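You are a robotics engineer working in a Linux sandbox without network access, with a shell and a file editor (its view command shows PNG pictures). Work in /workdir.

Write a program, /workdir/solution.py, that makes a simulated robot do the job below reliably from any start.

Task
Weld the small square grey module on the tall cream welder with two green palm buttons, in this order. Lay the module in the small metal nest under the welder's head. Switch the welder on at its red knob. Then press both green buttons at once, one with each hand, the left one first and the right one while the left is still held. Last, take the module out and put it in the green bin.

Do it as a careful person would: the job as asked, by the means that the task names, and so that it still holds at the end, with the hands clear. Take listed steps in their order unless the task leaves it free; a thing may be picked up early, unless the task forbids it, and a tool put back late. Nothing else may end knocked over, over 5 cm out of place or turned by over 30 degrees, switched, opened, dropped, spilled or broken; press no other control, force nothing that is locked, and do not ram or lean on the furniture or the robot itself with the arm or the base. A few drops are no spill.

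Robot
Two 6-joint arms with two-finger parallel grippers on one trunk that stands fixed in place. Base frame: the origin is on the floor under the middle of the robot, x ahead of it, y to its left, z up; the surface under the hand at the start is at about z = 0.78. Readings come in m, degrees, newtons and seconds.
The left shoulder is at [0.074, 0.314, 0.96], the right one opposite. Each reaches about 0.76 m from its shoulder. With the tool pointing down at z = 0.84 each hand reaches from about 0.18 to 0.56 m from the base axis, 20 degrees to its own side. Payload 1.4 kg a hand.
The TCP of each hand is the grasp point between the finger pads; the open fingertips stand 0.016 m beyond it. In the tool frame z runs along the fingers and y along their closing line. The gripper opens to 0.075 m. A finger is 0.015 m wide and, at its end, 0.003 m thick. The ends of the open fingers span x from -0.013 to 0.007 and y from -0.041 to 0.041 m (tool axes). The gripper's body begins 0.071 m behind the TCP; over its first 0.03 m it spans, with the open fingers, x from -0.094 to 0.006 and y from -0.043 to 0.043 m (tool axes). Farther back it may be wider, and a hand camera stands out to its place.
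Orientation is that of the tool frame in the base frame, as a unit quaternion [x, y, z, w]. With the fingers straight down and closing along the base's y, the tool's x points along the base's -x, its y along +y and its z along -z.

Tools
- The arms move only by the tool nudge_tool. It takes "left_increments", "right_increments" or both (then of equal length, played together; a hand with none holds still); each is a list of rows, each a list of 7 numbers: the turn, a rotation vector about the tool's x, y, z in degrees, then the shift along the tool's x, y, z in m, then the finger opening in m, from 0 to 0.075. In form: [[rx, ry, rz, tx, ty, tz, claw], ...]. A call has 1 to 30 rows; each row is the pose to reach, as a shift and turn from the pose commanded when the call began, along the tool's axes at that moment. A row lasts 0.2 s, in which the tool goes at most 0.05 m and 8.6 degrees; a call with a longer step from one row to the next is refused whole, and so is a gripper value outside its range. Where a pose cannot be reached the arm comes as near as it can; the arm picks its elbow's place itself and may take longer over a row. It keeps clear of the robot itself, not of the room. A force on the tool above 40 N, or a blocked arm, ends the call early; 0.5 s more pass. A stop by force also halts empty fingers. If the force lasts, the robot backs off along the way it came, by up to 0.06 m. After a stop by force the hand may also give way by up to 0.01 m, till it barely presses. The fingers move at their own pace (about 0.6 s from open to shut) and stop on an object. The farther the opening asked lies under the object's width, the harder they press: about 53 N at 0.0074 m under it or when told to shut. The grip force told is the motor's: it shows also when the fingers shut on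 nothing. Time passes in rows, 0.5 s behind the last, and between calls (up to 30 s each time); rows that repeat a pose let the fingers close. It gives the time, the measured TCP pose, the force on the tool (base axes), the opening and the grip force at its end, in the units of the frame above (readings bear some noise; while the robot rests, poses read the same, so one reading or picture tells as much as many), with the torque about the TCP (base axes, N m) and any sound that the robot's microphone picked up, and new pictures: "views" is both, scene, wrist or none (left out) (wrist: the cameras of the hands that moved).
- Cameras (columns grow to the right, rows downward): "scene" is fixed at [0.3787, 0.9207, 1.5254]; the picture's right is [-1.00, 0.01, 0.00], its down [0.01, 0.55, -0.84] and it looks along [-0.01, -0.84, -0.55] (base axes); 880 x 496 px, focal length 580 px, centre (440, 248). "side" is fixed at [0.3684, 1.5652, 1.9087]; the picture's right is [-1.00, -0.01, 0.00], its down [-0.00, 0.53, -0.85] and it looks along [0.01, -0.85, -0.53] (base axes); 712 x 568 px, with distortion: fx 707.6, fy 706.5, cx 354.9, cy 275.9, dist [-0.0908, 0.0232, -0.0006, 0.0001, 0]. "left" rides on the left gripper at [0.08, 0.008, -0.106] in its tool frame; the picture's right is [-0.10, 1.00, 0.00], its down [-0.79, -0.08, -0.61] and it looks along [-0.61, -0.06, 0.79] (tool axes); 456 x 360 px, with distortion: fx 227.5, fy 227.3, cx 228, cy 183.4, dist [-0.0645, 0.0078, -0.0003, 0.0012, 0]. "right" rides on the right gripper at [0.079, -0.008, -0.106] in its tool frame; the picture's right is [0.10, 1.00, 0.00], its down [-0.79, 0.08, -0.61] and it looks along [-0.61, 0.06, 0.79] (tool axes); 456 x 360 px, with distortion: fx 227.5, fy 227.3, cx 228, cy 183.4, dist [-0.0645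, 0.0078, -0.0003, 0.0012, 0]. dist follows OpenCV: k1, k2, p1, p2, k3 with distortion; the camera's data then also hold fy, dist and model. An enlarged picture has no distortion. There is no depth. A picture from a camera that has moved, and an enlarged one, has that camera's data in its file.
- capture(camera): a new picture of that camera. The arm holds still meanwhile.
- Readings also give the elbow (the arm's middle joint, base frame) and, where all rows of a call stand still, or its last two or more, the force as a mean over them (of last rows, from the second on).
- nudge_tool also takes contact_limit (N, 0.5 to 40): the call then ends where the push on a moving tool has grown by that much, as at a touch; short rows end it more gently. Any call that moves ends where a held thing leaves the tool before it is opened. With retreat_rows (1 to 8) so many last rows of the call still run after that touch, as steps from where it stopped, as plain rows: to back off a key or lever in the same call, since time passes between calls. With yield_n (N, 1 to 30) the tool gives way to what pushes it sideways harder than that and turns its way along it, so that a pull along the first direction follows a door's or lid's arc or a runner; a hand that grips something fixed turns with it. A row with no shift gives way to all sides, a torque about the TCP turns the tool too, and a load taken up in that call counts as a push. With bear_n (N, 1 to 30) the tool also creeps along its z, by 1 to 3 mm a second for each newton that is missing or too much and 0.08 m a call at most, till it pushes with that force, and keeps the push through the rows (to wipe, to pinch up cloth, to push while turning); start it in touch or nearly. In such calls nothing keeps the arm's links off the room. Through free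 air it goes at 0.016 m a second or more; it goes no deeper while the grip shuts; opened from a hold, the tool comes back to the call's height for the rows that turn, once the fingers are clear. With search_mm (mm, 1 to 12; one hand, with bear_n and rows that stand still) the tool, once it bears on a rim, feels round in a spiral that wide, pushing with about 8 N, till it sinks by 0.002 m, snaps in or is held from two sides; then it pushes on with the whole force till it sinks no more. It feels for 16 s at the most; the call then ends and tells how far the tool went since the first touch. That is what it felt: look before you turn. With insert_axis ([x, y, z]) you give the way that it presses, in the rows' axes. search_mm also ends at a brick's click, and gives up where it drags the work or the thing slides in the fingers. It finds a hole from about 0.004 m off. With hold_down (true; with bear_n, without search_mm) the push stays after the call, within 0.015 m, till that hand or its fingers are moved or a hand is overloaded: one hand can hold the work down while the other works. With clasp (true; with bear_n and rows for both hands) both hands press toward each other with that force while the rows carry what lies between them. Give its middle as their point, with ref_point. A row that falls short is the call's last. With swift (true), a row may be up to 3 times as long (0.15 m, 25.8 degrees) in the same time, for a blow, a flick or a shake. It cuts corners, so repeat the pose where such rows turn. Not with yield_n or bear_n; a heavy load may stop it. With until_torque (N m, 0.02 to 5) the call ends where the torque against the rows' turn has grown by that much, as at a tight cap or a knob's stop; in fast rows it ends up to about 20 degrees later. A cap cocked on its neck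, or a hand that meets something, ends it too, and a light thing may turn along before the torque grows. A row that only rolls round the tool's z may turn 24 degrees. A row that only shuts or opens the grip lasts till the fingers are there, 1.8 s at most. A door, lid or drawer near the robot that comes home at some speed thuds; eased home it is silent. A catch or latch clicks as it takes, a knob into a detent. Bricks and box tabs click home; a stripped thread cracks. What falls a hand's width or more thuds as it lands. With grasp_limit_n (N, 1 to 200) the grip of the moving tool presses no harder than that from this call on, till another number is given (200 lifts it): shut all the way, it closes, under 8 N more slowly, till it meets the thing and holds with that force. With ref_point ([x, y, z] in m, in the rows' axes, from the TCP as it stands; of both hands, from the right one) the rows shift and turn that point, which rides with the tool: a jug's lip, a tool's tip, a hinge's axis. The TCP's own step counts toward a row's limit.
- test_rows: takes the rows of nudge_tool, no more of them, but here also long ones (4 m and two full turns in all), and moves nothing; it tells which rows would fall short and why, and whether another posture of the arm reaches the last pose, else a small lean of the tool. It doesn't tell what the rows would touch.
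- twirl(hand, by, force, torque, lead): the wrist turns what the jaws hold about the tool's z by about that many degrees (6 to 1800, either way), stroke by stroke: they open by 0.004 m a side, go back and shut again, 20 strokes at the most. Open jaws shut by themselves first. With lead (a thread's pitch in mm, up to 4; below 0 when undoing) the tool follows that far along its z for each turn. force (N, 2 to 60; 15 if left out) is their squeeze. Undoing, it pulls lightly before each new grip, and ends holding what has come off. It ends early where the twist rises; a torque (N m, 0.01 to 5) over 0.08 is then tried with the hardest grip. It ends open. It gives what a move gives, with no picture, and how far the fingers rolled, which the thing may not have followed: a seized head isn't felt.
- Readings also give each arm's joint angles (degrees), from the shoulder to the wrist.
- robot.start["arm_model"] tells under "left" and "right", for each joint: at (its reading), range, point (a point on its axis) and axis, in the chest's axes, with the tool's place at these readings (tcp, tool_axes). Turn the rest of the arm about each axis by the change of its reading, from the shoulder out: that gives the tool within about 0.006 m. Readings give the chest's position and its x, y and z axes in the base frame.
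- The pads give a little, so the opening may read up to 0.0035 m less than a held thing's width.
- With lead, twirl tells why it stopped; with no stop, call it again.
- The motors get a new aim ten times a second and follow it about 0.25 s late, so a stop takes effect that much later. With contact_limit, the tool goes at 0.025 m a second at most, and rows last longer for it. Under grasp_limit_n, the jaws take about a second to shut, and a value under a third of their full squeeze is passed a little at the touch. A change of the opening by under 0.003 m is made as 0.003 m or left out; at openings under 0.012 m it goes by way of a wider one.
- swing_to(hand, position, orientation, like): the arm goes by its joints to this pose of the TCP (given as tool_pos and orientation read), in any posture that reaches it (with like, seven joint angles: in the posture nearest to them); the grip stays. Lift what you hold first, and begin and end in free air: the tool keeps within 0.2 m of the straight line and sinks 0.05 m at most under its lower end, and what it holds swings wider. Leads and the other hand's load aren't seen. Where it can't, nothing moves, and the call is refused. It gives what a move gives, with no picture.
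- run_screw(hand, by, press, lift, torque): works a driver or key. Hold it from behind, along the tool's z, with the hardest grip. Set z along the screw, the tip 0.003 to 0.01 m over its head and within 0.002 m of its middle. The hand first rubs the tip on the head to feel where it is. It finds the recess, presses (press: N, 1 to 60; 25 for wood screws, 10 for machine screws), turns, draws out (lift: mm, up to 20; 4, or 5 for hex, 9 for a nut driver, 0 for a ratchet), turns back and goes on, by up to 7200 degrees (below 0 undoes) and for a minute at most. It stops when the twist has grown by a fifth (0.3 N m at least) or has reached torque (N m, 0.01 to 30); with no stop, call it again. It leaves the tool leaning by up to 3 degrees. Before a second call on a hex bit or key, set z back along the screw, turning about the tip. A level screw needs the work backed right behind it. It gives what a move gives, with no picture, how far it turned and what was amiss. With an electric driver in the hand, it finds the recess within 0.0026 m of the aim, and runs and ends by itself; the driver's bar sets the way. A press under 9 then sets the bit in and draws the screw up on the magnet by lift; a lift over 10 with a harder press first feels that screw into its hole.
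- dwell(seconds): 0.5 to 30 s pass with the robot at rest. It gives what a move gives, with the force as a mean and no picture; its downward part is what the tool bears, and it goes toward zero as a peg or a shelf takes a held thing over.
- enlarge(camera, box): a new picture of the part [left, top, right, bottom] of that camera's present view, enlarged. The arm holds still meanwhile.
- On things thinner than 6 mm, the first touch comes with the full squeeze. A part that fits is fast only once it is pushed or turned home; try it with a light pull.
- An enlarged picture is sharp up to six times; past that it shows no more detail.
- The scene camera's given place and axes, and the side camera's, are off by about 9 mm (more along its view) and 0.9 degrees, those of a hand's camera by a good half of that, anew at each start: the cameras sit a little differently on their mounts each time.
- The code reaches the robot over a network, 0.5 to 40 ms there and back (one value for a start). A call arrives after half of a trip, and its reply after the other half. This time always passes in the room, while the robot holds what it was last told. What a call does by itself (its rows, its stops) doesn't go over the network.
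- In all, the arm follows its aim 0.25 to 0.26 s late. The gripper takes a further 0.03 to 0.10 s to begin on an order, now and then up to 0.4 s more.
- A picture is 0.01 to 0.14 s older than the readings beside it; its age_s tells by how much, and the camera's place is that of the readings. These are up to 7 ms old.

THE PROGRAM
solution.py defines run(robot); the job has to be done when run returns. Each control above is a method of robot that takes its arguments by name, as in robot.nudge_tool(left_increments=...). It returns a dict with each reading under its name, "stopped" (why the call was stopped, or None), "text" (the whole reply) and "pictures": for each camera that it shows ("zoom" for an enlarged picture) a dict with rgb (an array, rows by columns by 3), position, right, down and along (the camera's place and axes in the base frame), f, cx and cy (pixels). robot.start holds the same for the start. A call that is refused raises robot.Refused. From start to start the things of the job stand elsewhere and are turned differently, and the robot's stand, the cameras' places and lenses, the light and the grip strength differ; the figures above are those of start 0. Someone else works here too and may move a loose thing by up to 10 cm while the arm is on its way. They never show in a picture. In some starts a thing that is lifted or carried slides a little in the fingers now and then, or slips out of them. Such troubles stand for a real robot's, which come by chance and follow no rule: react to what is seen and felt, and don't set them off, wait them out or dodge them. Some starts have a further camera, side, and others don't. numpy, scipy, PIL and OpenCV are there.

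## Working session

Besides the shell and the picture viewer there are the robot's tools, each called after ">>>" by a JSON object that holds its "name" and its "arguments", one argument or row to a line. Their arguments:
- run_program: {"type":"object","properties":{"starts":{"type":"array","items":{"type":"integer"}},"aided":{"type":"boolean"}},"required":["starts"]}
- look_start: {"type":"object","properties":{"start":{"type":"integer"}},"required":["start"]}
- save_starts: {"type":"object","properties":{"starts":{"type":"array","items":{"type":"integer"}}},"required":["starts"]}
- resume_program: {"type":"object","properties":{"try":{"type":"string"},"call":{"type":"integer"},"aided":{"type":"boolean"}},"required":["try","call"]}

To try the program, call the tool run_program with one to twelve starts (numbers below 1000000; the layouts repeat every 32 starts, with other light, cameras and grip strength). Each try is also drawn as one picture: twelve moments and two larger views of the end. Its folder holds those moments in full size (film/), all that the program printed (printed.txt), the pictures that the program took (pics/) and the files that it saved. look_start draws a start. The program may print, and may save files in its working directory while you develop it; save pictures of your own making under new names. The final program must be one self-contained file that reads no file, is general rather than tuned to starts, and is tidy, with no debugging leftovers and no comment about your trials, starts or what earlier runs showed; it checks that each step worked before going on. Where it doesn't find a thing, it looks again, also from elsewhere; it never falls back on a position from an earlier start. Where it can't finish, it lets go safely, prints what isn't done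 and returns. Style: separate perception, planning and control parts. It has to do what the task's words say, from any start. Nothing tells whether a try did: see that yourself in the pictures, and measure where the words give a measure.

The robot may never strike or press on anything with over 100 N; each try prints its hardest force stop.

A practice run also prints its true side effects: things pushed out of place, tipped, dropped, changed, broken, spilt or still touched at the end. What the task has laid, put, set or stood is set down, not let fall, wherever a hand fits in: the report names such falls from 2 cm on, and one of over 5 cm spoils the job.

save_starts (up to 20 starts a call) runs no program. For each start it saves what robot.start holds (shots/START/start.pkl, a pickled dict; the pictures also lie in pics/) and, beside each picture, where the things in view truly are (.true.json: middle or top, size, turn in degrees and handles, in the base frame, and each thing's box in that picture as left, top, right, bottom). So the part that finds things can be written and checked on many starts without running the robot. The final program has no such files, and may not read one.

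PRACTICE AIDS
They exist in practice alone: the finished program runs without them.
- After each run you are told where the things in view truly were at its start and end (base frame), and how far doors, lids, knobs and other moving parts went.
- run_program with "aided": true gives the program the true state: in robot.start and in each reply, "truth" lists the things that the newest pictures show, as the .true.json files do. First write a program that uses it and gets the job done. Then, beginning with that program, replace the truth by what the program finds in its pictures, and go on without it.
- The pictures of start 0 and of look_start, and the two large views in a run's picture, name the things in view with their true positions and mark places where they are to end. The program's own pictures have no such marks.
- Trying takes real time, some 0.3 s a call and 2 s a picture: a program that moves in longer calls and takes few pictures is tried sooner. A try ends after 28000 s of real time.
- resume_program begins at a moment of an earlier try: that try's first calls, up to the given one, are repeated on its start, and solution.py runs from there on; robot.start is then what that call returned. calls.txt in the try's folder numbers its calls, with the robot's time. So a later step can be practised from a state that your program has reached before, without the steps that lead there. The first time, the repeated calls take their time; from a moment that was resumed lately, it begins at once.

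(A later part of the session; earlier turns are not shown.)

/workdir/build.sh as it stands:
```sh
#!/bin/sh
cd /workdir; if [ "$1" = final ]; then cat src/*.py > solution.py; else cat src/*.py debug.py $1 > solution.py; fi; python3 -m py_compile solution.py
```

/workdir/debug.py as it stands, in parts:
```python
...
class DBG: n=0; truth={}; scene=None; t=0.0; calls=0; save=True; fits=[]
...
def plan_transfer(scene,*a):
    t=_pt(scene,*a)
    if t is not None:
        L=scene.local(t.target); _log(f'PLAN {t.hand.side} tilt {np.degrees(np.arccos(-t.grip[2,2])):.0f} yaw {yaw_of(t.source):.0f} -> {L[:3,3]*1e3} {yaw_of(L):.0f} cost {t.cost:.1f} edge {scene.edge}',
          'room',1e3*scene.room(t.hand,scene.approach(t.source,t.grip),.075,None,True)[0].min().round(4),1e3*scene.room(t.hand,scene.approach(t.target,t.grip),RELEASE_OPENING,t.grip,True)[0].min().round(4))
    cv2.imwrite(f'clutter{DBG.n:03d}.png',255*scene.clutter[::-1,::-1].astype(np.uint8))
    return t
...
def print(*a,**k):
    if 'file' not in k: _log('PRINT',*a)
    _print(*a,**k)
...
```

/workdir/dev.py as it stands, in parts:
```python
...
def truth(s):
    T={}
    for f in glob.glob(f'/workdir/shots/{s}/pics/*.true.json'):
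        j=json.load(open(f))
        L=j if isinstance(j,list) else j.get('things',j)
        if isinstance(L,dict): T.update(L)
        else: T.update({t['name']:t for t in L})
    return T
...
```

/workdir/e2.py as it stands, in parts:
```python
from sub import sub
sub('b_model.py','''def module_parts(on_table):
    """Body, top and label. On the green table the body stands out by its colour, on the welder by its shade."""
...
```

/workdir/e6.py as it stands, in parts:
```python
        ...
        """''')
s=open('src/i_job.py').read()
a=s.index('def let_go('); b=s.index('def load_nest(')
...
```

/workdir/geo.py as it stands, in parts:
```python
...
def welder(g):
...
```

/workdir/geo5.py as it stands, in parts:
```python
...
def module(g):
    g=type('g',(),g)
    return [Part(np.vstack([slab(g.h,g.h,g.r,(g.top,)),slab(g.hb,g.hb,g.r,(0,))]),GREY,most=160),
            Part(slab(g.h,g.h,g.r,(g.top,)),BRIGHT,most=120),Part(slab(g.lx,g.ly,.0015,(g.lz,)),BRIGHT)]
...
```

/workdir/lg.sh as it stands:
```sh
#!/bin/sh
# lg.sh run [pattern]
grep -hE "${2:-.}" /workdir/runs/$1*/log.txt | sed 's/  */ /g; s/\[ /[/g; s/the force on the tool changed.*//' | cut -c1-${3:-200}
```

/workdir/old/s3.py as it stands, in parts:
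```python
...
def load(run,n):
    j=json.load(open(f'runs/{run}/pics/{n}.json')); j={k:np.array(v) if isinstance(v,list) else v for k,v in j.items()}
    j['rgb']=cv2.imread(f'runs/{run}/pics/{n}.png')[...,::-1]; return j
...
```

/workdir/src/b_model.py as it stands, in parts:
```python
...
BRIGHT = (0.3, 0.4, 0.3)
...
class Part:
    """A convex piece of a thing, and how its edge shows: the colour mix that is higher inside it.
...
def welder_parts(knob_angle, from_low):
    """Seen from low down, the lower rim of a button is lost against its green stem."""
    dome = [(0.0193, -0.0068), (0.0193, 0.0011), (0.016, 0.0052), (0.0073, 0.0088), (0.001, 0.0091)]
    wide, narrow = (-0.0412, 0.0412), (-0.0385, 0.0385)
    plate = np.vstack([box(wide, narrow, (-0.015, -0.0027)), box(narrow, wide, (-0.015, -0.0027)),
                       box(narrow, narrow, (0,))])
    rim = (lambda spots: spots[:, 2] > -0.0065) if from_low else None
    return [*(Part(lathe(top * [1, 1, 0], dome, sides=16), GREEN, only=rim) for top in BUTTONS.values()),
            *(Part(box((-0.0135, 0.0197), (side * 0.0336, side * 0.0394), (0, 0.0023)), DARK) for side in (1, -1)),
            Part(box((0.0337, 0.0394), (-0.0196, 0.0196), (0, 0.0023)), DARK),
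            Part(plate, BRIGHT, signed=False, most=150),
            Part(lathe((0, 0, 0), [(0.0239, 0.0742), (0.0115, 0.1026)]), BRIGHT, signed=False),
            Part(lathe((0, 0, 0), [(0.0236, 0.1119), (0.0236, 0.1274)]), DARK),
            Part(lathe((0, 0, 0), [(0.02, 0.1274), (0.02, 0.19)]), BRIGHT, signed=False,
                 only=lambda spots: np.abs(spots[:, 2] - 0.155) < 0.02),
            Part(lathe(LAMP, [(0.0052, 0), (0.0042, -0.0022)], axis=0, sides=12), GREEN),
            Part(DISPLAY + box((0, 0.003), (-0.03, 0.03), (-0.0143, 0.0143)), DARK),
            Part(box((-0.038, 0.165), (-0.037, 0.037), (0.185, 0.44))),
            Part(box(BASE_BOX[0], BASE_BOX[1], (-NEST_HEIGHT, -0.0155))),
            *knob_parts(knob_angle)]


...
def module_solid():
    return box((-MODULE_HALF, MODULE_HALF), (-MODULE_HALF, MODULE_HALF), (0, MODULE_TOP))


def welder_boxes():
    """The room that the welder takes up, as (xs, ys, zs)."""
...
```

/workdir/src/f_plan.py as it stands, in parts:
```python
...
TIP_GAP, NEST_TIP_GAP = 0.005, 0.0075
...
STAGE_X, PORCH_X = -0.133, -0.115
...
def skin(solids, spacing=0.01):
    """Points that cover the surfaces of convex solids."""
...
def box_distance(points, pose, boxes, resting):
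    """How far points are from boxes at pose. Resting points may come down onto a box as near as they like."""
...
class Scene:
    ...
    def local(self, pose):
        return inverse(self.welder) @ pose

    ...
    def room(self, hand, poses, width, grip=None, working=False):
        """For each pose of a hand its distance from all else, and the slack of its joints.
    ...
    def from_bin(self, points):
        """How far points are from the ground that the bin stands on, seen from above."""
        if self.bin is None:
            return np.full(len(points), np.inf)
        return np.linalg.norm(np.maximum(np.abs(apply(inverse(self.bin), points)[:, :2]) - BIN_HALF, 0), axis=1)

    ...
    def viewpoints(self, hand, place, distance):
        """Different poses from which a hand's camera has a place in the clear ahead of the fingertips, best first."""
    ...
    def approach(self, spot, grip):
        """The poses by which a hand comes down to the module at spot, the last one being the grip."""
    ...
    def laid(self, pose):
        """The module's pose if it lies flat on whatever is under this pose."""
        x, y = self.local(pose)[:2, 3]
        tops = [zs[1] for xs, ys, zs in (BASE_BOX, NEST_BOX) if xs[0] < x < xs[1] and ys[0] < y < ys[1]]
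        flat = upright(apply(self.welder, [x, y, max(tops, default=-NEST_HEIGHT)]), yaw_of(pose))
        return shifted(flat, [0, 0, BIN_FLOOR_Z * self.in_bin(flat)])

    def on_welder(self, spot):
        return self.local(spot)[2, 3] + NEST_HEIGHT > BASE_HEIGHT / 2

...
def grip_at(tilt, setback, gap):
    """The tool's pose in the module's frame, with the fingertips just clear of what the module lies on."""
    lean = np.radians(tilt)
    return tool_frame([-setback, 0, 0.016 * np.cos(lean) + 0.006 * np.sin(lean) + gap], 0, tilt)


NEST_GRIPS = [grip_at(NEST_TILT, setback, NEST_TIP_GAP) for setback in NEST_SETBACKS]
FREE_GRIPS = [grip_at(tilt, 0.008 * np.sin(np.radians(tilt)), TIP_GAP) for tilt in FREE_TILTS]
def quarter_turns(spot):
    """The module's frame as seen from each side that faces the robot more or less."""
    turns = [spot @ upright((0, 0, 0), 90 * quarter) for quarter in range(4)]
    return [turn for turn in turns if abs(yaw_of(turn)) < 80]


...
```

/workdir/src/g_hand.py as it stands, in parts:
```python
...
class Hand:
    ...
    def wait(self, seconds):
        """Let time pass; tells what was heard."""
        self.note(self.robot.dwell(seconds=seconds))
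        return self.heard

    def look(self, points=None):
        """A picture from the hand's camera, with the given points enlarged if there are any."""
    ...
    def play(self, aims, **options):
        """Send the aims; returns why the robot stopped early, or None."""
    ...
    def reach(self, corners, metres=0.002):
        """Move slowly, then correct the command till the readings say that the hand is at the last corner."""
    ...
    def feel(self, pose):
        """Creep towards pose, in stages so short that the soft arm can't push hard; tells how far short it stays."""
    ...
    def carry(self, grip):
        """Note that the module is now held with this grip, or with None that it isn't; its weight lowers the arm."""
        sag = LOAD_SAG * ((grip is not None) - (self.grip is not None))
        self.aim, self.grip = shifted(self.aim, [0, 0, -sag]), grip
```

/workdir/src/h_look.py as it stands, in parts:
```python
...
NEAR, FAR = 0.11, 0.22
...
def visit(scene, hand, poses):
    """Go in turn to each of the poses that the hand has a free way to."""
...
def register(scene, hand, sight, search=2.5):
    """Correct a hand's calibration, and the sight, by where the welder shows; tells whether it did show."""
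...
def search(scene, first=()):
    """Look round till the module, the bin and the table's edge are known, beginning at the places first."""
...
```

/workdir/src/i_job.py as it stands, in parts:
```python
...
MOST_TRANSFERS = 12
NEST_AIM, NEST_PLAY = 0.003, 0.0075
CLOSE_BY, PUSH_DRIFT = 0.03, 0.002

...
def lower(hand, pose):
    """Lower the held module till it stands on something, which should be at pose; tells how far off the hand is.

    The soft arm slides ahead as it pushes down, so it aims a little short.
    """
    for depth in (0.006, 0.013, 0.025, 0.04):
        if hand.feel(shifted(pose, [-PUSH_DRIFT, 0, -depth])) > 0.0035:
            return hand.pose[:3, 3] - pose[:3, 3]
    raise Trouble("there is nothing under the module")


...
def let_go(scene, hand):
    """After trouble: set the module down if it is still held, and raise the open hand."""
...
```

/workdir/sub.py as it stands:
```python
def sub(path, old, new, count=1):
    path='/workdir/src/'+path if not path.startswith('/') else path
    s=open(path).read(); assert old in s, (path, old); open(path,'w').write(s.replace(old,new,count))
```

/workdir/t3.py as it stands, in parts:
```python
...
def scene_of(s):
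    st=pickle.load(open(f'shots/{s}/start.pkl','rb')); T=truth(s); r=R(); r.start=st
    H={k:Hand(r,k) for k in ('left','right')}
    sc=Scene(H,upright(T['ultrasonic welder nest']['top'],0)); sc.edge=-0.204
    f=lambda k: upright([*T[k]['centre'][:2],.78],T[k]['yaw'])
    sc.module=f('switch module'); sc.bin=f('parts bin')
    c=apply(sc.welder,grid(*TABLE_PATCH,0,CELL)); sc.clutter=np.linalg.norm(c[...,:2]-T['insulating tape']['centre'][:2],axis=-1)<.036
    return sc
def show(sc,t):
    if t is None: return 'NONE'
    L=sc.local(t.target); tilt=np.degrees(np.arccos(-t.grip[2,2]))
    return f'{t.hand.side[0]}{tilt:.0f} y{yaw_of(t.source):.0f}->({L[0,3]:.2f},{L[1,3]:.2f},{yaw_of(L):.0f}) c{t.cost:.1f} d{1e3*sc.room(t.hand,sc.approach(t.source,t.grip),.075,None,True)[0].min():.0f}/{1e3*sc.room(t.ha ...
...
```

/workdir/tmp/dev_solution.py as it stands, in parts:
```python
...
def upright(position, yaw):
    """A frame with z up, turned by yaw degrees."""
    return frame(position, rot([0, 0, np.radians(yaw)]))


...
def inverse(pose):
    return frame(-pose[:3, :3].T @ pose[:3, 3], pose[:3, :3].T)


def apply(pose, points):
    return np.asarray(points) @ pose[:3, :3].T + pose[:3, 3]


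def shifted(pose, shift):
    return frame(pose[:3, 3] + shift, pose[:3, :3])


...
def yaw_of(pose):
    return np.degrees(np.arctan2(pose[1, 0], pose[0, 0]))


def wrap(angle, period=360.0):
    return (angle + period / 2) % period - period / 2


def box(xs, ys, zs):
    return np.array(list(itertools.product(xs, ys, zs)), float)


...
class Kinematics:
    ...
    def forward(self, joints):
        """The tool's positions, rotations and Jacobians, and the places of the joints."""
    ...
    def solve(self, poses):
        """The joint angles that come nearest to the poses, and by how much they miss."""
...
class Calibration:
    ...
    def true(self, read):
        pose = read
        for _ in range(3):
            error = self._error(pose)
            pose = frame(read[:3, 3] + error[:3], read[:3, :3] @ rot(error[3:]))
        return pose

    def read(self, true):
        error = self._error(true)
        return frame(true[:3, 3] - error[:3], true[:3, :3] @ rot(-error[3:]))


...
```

```bash
cd /workdir && python3 - <<'EOF'
from sub import sub
sub('b_model.py','''    plate = np.vstack([box(wide, narrow, (-0.015, -0.0027)), box(narrow, wide, (-0.015, -0.0027)),
                       box(narrow, narrow, (0,))])
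''','''    bevel = np.vstack([box(wide, narrow, (-0.0027,)), box(narrow, wide, (-0.0027,)), box(narrow, narrow, (0,))])
    plate = np.vstack([bevel, bevel * [1, 1, 0] - [0, 0, 0.015]])
''')
sub('b_model.py','''            Part(plate, BRIGHT, signed=False, most=150),
''','''            Part(plate, BRIGHT, signed=False, only=lambda spots: spots[:, 2] > -0.014, most=150),
            Part(bevel, BRIGHT, signed=False, most=150, facing=1, hides=False),
''')
sub('b_model.py','''    """Seen from low down, the lower rim of a button is lost against its green stem."""''','''    """The nest's shiny sides mirror the base, and seen from low down a button's rim is lost against its stem."""''')
EOF
for s in 2 6 7 15 3 12 10; do ./lg.sh 028_start$s 'reach<set_down|correct|feel' 150 | awk '/reach<set_down/{p=1} p{print} /feel/{if(p&&$0~/TRUE \[-?[0-9]\. /){exit}; p=0}' | tail -3; echo; done
```

```text
[78 95] reach<set_down left read+ [116.7 1. -1. ] miss [-0.2 0.2 2.8]
[79 96] correct left read+ [1.4 -0.1 -2.1] miss [1.2 0.1 0.7] 0.2
[81 98] feel left short 9.3 miss [2.6 -2.5 9. ] rot [0.1 -1. -0.5] TRUE [0. -3. 0.] yaw 0 tilt 1

[54 65] reach<set_down left read+ [114.6 -3.1 -0.7] miss [-1.7 -0.8 1.9]
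[55 66] correct left read+ [2. 0.6 -2.1] miss [0.3 -0.2 -0.2] 0.5
[57 68] feel left short 7.1 miss [1.5 -2.5 7. ] rot [0.2 -0.4 -0. ] TRUE [-2. -2. 0.] yaw 0 tilt 0

[54 67] reach<set_down left read+ [117.5 0.5 -2.4] miss [-0. 0.6 2. ]
[55 68] correct left read+ [0. 0.2 -2.4] miss [-0. 0.8 -0.4] 0.5
[57 70] feel left short 8.1 miss [2.3 -2.3 8. ] rot [0. -0.7 -0.1] TRUE [-3. -3. 0.] yaw 0 tilt 2

[78 96] reach<set_down left read+ [110.7 -0.1 0. ] miss [-0.5 0.8 3. ]
[79 97] correct left read+ [0.8 -0.5 -3.8] miss [0.3 0.3 -0.8] 0.3
[81 99] feel left short 11.4 miss [2.4 -1.8 11.2] rot [0.4 -1. -0.6] TRUE [-2. -2. 0.] yaw 0 tilt 2

[57 65] correct left read+ [-4.6 3.2 -7.1] miss [-1.8 1.7 -4.8] 0.6
[58 66] correct left read+ [0. -0.7 0.6] miss [-1.8 1. -4.2] 0.9
[60 68] feel left short 5.2 miss [1.7 -1.8 5.3] rot [0. -0.5 -0.4] TRUE [0. -2. 0.] yaw 0 tilt 0

[104 138] reach<set_down left read+ [113.1 0.7 -1. ] miss [-1.3 0.4 3.1]
[105 138] correct left read+ [1.9 -1.2 -3.5] miss [0.6 -0.8 -0.3] 0.2
[107 141] feel left short 7.5 miss [3.5 0.7 7.2] rot [0.1 -0.8 -0.5] TRUE [-1. -2. 0.] yaw 0 tilt 0

[83 100] reach<set_down left read+ [114. 1.7 -2.5] miss [-0.6 1.2 3.3]
[84 101] correct left read+ [1.4 -0.8 -3.2] miss [0.8 0.4 0.1] 0.2
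[86 103] feel left short 8.5 miss [2.1 -3.3 8.3] rot [0.4 -0.8 -0.6] TRUE [0. -3. 0.] yaw 0 tilt 1
```

```bash
cd /workdir && cat > t34.py <<'EOF'
from t3 import *
for s in (2,6,7,15,3,12,10):
    sc=scene_of(s); h=sc.hands['left']
    for pose in (sc.welder@NEST_GRIPS[0], sc.welder@upright((STAGE_X,0,-0.045),0)@FREE_GRIPS[0]):
        J=h.arm.forward(h.arm.solve([pose])[0])[2][0]
        g=J@(J[2]/JOINT_STIFFNESS); print(s,(g[:3]/g[2]).round(2),'mm/N',(g[2]*1e3).round(1),'deg/mm',(np.degrees(g[3:])/g[2]/1e3).round(3),end=' | ')
    print()
EOF
python3 t34.py
```

```text
2 [ 0.37 -0.18  1.  ] mm/N 11.0 deg/mm [-0.081 -0.144  0.015] | 2 [ 0.53 -0.29  1.  ] mm/N 5.3 deg/mm [-0.08  -0.153  0.006] | 
6 [ 0.43 -0.14  1.  ] mm/N 10.6 deg/mm [-0.062 -0.161  0.011] | 6 [ 0.7  -0.26  1.  ] mm/N 4.7 deg/mm [-0.065 -0.181  0.005] | 
7 [ 0.43 -0.14  1.  ] mm/N 10.6 deg/mm [-0.062 -0.161  0.011] | 7 [ 0.7  -0.26  1.  ] mm/N 4.7 deg/mm [-0.065 -0.181  0.005] | 
15 [ 0.4  -0.21  1.  ] mm/N 9.9 deg/mm [-0.092 -0.149  0.019] | 15 [ 0.61 -0.37  1.  ] mm/N 4.7 deg/mm [-0.094 -0.162  0.007] | 
3 [ 0.43 -0.2   1.  ] mm/N 9.7 deg/mm [-0.084 -0.16   0.016] | 3 [ 0.7  -0.36  1.  ] mm/N 4.3 deg/mm [-0.088 -0.18   0.007] | 
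12 [ 0.37 -0.18  1.  ] mm/N 11.0 deg/mm [-0.081 -0.144  0.015] | 12 [ 0.53 -0.29  1.  ] mm/N 5.3 deg/mm [-0.08  -0.153  0.006] | 
10 [ 0.37 -0.18  1.  ] mm/N 11.0 deg/mm [-0.081 -0.144  0.015] | 10 [ 0.53 -0.29  1.  ] mm/N 5.3 deg/mm [-0.08  -0.153  0.006] | 
```

```bash
cd /workdir && python3 - <<'EOF'
from sub import sub
sub('i_job.py','''    The soft arm slides ahead as it pushes down, so it aims a little short.
    """
    for depth in (0.006, 0.013, 0.025, 0.04):
        if hand.feel(shifted(pose, [-PUSH_DRIFT, 0, -depth])) > 0.0035:''','''    The soft arm slides away from its shoulder as it pushes down, so it aims a little short.
    """
    away = pose[:2, 3] - hand.arm.points[0][:2]
    for depth in (0.006, 0.013, 0.025, 0.04):
        if hand.feel(shifted(pose, [*-PUSH_DRIFT * away / np.linalg.norm(away), -depth])) > 0.0035:''')
sub('i_job.py','NEST_AIM, NEST_PLAY = 0.003, 0.0075','NEST_AIM, NEST_PLAY = 0.004, 0.0075')
sub('i_job.py','CLOSE_BY, PUSH_DRIFT = 0.03, 0.002','CLOSE_BY, PUSH_DRIFT = 0.03, 0.003')
EOF
grep -h "isn't where\|has been moved" runs/02[3-8]_start*/log.txt | wc -l; cat slips.py; for d in runs/02[0-8]_start*; do python3 - "$d" <<'EOF'
import sys,re
d=sys.argv[1]
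try: L=open(d+'/log.txt').read().split('\n')
except: sys.exit()
prev=None
for l in L:
    if 'PLAN' in l or 'feel' in l:
        if 'feel' in l: break
    m=re.search(r'fit_module.*true \[ *(-?[\d.]+) +(-?[\d.]+) +(-?[\d.]+) *\] (-?[\d.]+)',l)
    if m:
        cur=tuple(float(x) for x in m.groups())
        if prev and abs(cur[0]-prev[0])+abs(cur[1]-prev[1])>8: print(d,l[:12],prev,'->',cur)
        prev=cur
EOF
done
```

```text
41
from dev import *
import re
for d in sorted(glob.glob('runs/*_start*')):
    if d<'runs/'+(sys.argv[1] if len(sys.argv)>1 else '017') or not os.path.exists(d+'/log.txt'): continue
    L=open(d+'/log.txt').read().split('\n')
    if not any('left the tool' in l or 'slipped' in l for l in L): continue
    P=pickle.load(open(d+'/moves.pkl','rb')) if os.path.exists(d+'/moves.pkl') else None
    grips=[i for i,l in enumerate(L) if re.search(r'opening \w+ 0.0 -> 0.0(4[6-9]|5)',l)]
    out=[]
    for i,l in enumerate(L):
        if 'Trying again: the module slipped' in l:
            g=max([k for k in grips if k<i],default=0); t=lambda s: float(s[5:10])
            nxt=next((m for m in L[i:] if 'fit_module' in m and 'true' in m),''); pl=next((m for m in L[i::-1] if 'PLAN' in m),''); before=next((m for m in L[i::-1] if 'TRUE' in m),'')
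            out.append(f"   grip#{grips.index(g)+1 if g else 0} +{t(l)-t(L[g]):.0f}s {pl[17:32]} from {before[before.find('TRUE')+5:][:22]} landed {nxt[nxt.find('true')+5:]}")
    print(d[5:],len(grips),'grips'); print(re.sub(' +',' ','\n'.join(out)))
runs/027_start1 [ 39    49]  (-103.0, 292.0, -45.0, -16.0) -> (-138.0, 220.0, -45.0, -20.0)
runs/027_start10 [ 39    47]  (3.0, 307.0, -45.0, 1.0) -> (50.0, 343.0, -45.0, -2.0)
runs/028_start12 [ 41    59]  (-20.0, 217.0, -45.0, -4.0) -> (-48.0, 272.0, -45.0, -6.0)
runs/028_start15 [ 39    48]  (-131.0, 275.0, -45.0, -37.0) -> (-143.0, 211.0, -45.0, -40.0)
runs/028_start9 [ 39    48]  (-19.0, 254.0, -45.0, 36.0) -> (60.0, 208.0, -45.0, 44.0)
```

```bash
cd /workdir && ls shots | tr '\n' ' '; cat > t35.py <<'EOF'
from t3 import *
from multiprocessing import Pool
def samples(s,n):
    sc=scene_of(s); T=truth(s); rng=np.random.default_rng(s); out=[]
    sk=skin([module_solid()])
    while len(out)<n:
        a=rng.uniform(0,6.283); d=rng.uniform(0.05,0.1)
        p=upright(sc.module[:3,3]+[d*np.cos(a),d*np.sin(a),0],yaw_of(sc.module)+rng.uniform(-10,10))
        pts=apply(p,sk); L=sc.local(p)
        if L[0,3]<-0.204+0.03: continue
        if box_distance(pts,sc.welder,welder_boxes(),np.zeros(len(pts),bool)).min()<0.004: continue
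        if np.linalg.norm(p[:2,3]-T['insulating tape']['centre'][:2])<0.07: continue
        if sc.from_bin(pts).min()<0.004: continue
        out.append(p)
    return sc,out
def work(s):
    sc,P=samples(s,int(sys.argv[1])); res=[]
    for p in P:
        sc.module=p; t=plan_transfer(sc,[sc.welder],NEST_GRIPS); L=sc.local(p)
        res.append((s,p,t is not None,f'{s} abs({p[0,3]:.3f},{p[1,3]:.3f}) rel({L[0,3]:.3f},{L[1,3]:.3f}) yaw {wrap(yaw_of(p),90):.0f} {show(sc,t)}'))
    return res
if __name__=='__main__':
    R=sum(Pool(2).map(work,range(32)),[])
    pickle.dump([r[:3] for r in R],open('tmp/moved.pkl','wb'))
    print(len(R),'fail',sum(not r[2] for r in R))
    for r in R:
        if not r[2]: print(r[3])
EOF
time python3 t35.py 6
```

```text
0 1 10 11 12 13 14 15 16 17 18 19 2 20 21 22 23 24 25 26 27 28 29 3 30 31 32 33 34 35 36 37 38 39 4 5 6 7 8 9 192 fail 8
0 abs(0.630,0.291) rel(0.040,0.191) yaw 5 NONE
4 abs(0.731,0.226) rel(0.041,0.226) yaw -43 NONE
9 abs(0.715,0.257) rel(0.025,0.207) yaw 38 NONE
9 abs(0.762,0.307) rel(0.072,0.257) yaw -44 NONE
9 abs(0.742,0.240) rel(0.052,0.190) yaw 40 NONE
10 abs(0.781,0.283) rel(0.091,0.283) yaw -2 NONE
12 abs(0.759,0.255) rel(0.069,0.255) yaw -1 NONE
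18 abs(0.766,0.334) rel(0.076,0.284) yaw 9 NONE
real	2m1.289s
user	3m58.347s
sys	0m0.677s
```

```bash
cd /workdir && cat > t36.py <<'EOF'
from t3 import *
R=[r for r in pickle.load(open('tmp/moved.pkl','rb')) if not r[2]]
sc=scene_of(9); R.append((9,sc.welder@upright((0.06,0.208,-0.045),44),False))
for s,p,_ in R:
    sc=scene_of(s); sc.module=p; L=sc.local(p); h=sc.hands['left']
    print(f'{s} abs({p[0,3]:.3f},{p[1,3]:.3f}) rel({L[0,3]:.3f},{L[1,3]:.3f}) yaw {wrap(yaw_of(p),90):.0f}')
    for src in quarter_turns(p):
        for w in (0.075,0.064):
            out=[]
            for tilt,sb in ((25,.004),(44,.006),(52,.006),(52,.016),(58,.016),(62,.02),(66.5,.02),(70,.025)):
                g=grip_at(tilt,sb,TIP_GAP if tilt<60 else NEST_TIP_GAP); d,sl=sc.room(h,sc.approach(src,g),w,None,True)
                out.append(f'{tilt:.0f}:{d.min()*1e3:.0f}/{np.degrees(sl.min()):.0f}')
            print('   ',round(yaw_of(src)),w,*out)
EOF
python3 t36.py
```

```text
0 abs(0.630,0.291) rel(0.040,0.191) yaw 5
    5 0.075 25:0/16 44:0/58 52:0/68 52:0/67 58:0/55 62:0/47 66:0/38 70:0/30
    5 0.064 25:5/16 44:0/58 52:0/68 52:0/67 58:0/55 62:0/47 66:0/38 70:0/30
4 abs(0.731,0.226) rel(0.041,0.226) yaw -43
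    47 0.075 25:0/-57 44:0/-57 52:0/-57 52:0/-57 58:0/-57 62:0/-57 66:0/-57 70:0/-6
    47 0.064 25:0/-57 44:0/-57 52:0/-57 52:0/-57 58:0/-57 62:0/-57 66:0/-57 70:0/-6
    -43 0.075 25:0/-57 44:0/-57 52:0/-57 52:0/-57 58:0/13 62:0/24 66:0/30 70:0/36
    -43 0.064 25:0/-57 44:0/-57 52:0/-57 52:0/-57 58:0/13 62:0/24 66:0/30 70:0/36
9 abs(0.715,0.257) rel(0.025,0.207) yaw 38
    38 0.075 25:0/-57 44:0/-57 52:0/-12 52:0/3 58:0/20 62:0/28 66:0/34 70:0/35
    38 0.064 25:0/-57 44:0/-57 52:0/-12 52:0/3 58:0/20 62:0/28 66:0/34 70:0/35
    -52 0.075 25:0/-57 44:0/-57 52:0/-57 52:0/-57 58:0/2 62:0/14 66:0/22 70:0/29
    -52 0.064 25:0/-57 44:0/-57 52:0/-57 52:0/-57 58:0/2 62:0/14 66:0/22 70:0/29
9 abs(0.762,0.307) rel(0.072,0.257) yaw -44
    46 0.075 25:0/-57 44:0/-57 52:0/-57 52:0/-57 58:0/-57 62:0/-57 66:0/-57 70:0/-7
    46 0.064 25:0/-57 44:0/-57 52:0/-57 52:0/-57 58:0/-57 62:0/-57 66:0/-57 70:0/-7
    -44 0.075 25:0/-57 44:0/-57 52:0/-57 52:0/-57 58:0/-57 62:0/-57 66:0/-57 70:0/-6
    -44 0.064 25:0/-57 44:0/-57 52:0/-57 52:0/-57 58:0/-57 62:0/-57 66:0/-57 70:0/-6
9 abs(0.742,0.240) rel(0.052,0.190) yaw 40
    40 0.075 25:0/-57 44:0/-57 52:0/-57 52:0/-57 58:0/-57 62:0/-57 66:0/6 70:0/16
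    40 0.064 25:0/-57 44:0/-57 52:0/-57 52:0/-57 58:0/-57 62:0/-57 66:0/6 70:0/16
    -50 0.075 25:0/-57 44:0/-57 52:0/-57 52:0/-57 58:0/-57 62:0/-57 66:0/8 70:0/17
    -50 0.064 25:0/-57 44:0/-57 52:0/-57 52:0/-57 58:0/-57 62:0/-57 66:0/8 70:0/17
10 abs(0.781,0.283) rel(0.091,0.283) yaw -2
    -2 0.075 25:0/-57 44:0/-57 52:0/-57 52:0/-57 58:0/9 62:0/22 66:0/30 70:0/36
    -2 0.064 25:0/-57 44:0/-57 52:0/-57 52:0/-57 58:0/9 62:0/22 66:0/30 70:0/36
12 abs(0.759,0.255) rel(0.069,0.255) yaw -1
    -1 0.075 25:0/-57 44:0/-57 52:9/-9 52:9/9 58:0/25 62:0/35 66:0/41 70:0/46
    -1 0.064 25:0/-57 44:0/-57 52:9/-9 52:9/9 58:0/25 62:0/35 66:0/41 70:0/46
18 abs(0.766,0.334) rel(0.076,0.284) yaw 9
    9 0.075 25:0/-57 44:0/-57 52:0/-57 52:4/-1 58:0/20 62:0/31 66:0/37 70:0/43
    9 0.064 25:0/-57 44:0/-57 52:0/-57 52:8/-1 58:0/20 62:0/31 66:0/37 70:0/43
9 abs(0.750,0.258) rel(0.060,0.208) yaw 44
    44 0.075 25:0/-57 44:0/-57 52:0/-57 52:0/-57 58:0/-57 62:0/-57 66:0/-57 70:0/1
    44 0.064 25:0/-57 44:0/-57 52:0/-57 52:0/-57 58:0/-57 62:0/-57 66:0/-57 70:0/1
    -46 0.075 25:0/-57 44:0/-57 52:0/-57 52:0/-57 58:0/-57 62:0/-57 66:0/8 70:0/17
    -46 0.064 25:0/-57 44:0/-57 52:0/-57 52:0/-57 58:0/-57 62:0/-57 66:0/8 70:0/17
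```

```bash
cd /workdir && python3 slips.py; ls -d runs/0[12]*_start* | wc -l
```

```text
026_start17 4 grips
 grip#3 +2s right tilt 36 y from [-127. -235. -45.] ya landed [-129. -235. -45.] -1.0 tilt 0
026_start8 7 grips
 grip#1 +5s left tilt 25 ya from [-33. 237. -45.] yaw 1 landed [-137. 182. -45.] -7.0 tilt 0
 grip#5 +3s right tilt 52 y from [-128. -157. -45.] ya landed [ -58. -204. -45.] 0.0 tilt 0
027_start15 7 grips
 grip#1 +1s left tilt 67 ya from [-131. 275. -45.] ya landed [-134. 280. -45.] -42.0 tilt 0
027_start2 6 grips
 grip#2 +4s left tilt 67 ya from [-134. 121. -45.] ya landed [-127. 53. -45.] 1.0 tilt 0
 grip#3 +7s left tilt 67 ya from [-127. 53. -45.] ya landed [-80. 2. -17.] -16.0 tilt 0
027_start6 5 grips
 grip#1 +4s left tilt 67 ya from [-155. 88. -45.] ya landed [-149. 23. -45.] -15.0 tilt 180
 grip#3 +5s left tilt 67 ya from [-3. -1. 0.] yaw 0 ti landed [-139. 21. -45.] -26.0 tilt 0
 grip#4 +5s left tilt 40 ya from [-139. 21. -45.] ya landed [-136. -79. -45.] -12.0 tilt 0
59
```

```bash
cd /workdir && cp -r src old/src_030 && cat > x4.py <<'EOF'

# drop experiment
_sd=set_down
DROPS={3:(-0.104,0.0,1),5:(-0.098,0.01,1),6:(-0.091,-0.01,1),7:(-0.058,0.0,1),21:(-0.048,0.01,1),22:(-0.1,0.0,-1),24:(-0.088,0.0,-1),25:(-0.094,0.012,0)}
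def which():
    import glob,json
    T={t['name']:t for t in DBG.robot.start['truth']} if isinstance(DBG.robot.start['truth'],list) else DBG.robot.start['truth']
    for s in range(32):
        for f in glob.glob(f'/workdir/shots/{s}/pics/*.true.json'):
            j=json.load(open(f)); L=j if isinstance(j,list) else j.get('things',j)
            L=L if isinstance(L,dict) else {t['name']:t for t in L}
            if 'switch module' in L and 'switch module' in T and np.allclose(L['switch module']['centre'],T['switch module']['centre'],atol=0.002): return s
class Done(Exception): pass
def set_down(scene,hand,spot,tolerance):
    if not scene.on_welder(spot): return _sd(scene,hand,spot,tolerance)
    x,y,way=DROPS[which()]
    at=lambda x: shifted(spot@hand.grip,[x,y,0.016])
    hand.reach([at(x-0.012*way)])
    hand.opening=0.06; hand.carry(None)
    hand.play([shifted(hand.aim,[0.006*way*k,0,0]) for k in range(1,4)])
    hand.wait(1.0)
    DBG.robot.capture(camera='scene'); DBG.robot.capture(camera='left'); T=DBG.truth['switch module']
    print('dropped at',x,y,way,'->',(np.array(T['centre'])-DBG.nest)*1e3,T['yaw'],T['tilt'],T['foot_top_z'])
    scene.module=scene.laid(at(x)@inverse(NEST_GRIPS[0])); scene.fallen=scene.ever_fallen=True
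    let_go(scene,hand); place=scene.module[:3,3]; scene.module=None; S=[]
    for dist,n in ((FAR,3),(NEAR,2)):
        for _ in visit(scene,hand,scene.viewpoints(hand,place if dist==FAR else np.array(T['centre'])-[0,0,0.01],dist)[:n]):
            sight=hand.look(None if dist==FAR else T['centre']+box(*[(-0.045,0.045)]*2,(-0.02,0.02))); register(scene,hand,sight)
            S.append(dict(views=[{**v.__dict__,'_maps':{}} for v in sight.views],camera=sight.camera,blockers=sight.blockers,welder=scene.welder,bin=scene.bin,edge=scene.edge,truth=dict(DBG.truth),place=place))
    pickle.dump(S,open('drop.pkl','wb'))
    raise Done
_run2=run
def run(robot):
    try: _run2(robot)
    except Done: pass
EOF
./build.sh x4.py
```

```text
(no output)
```

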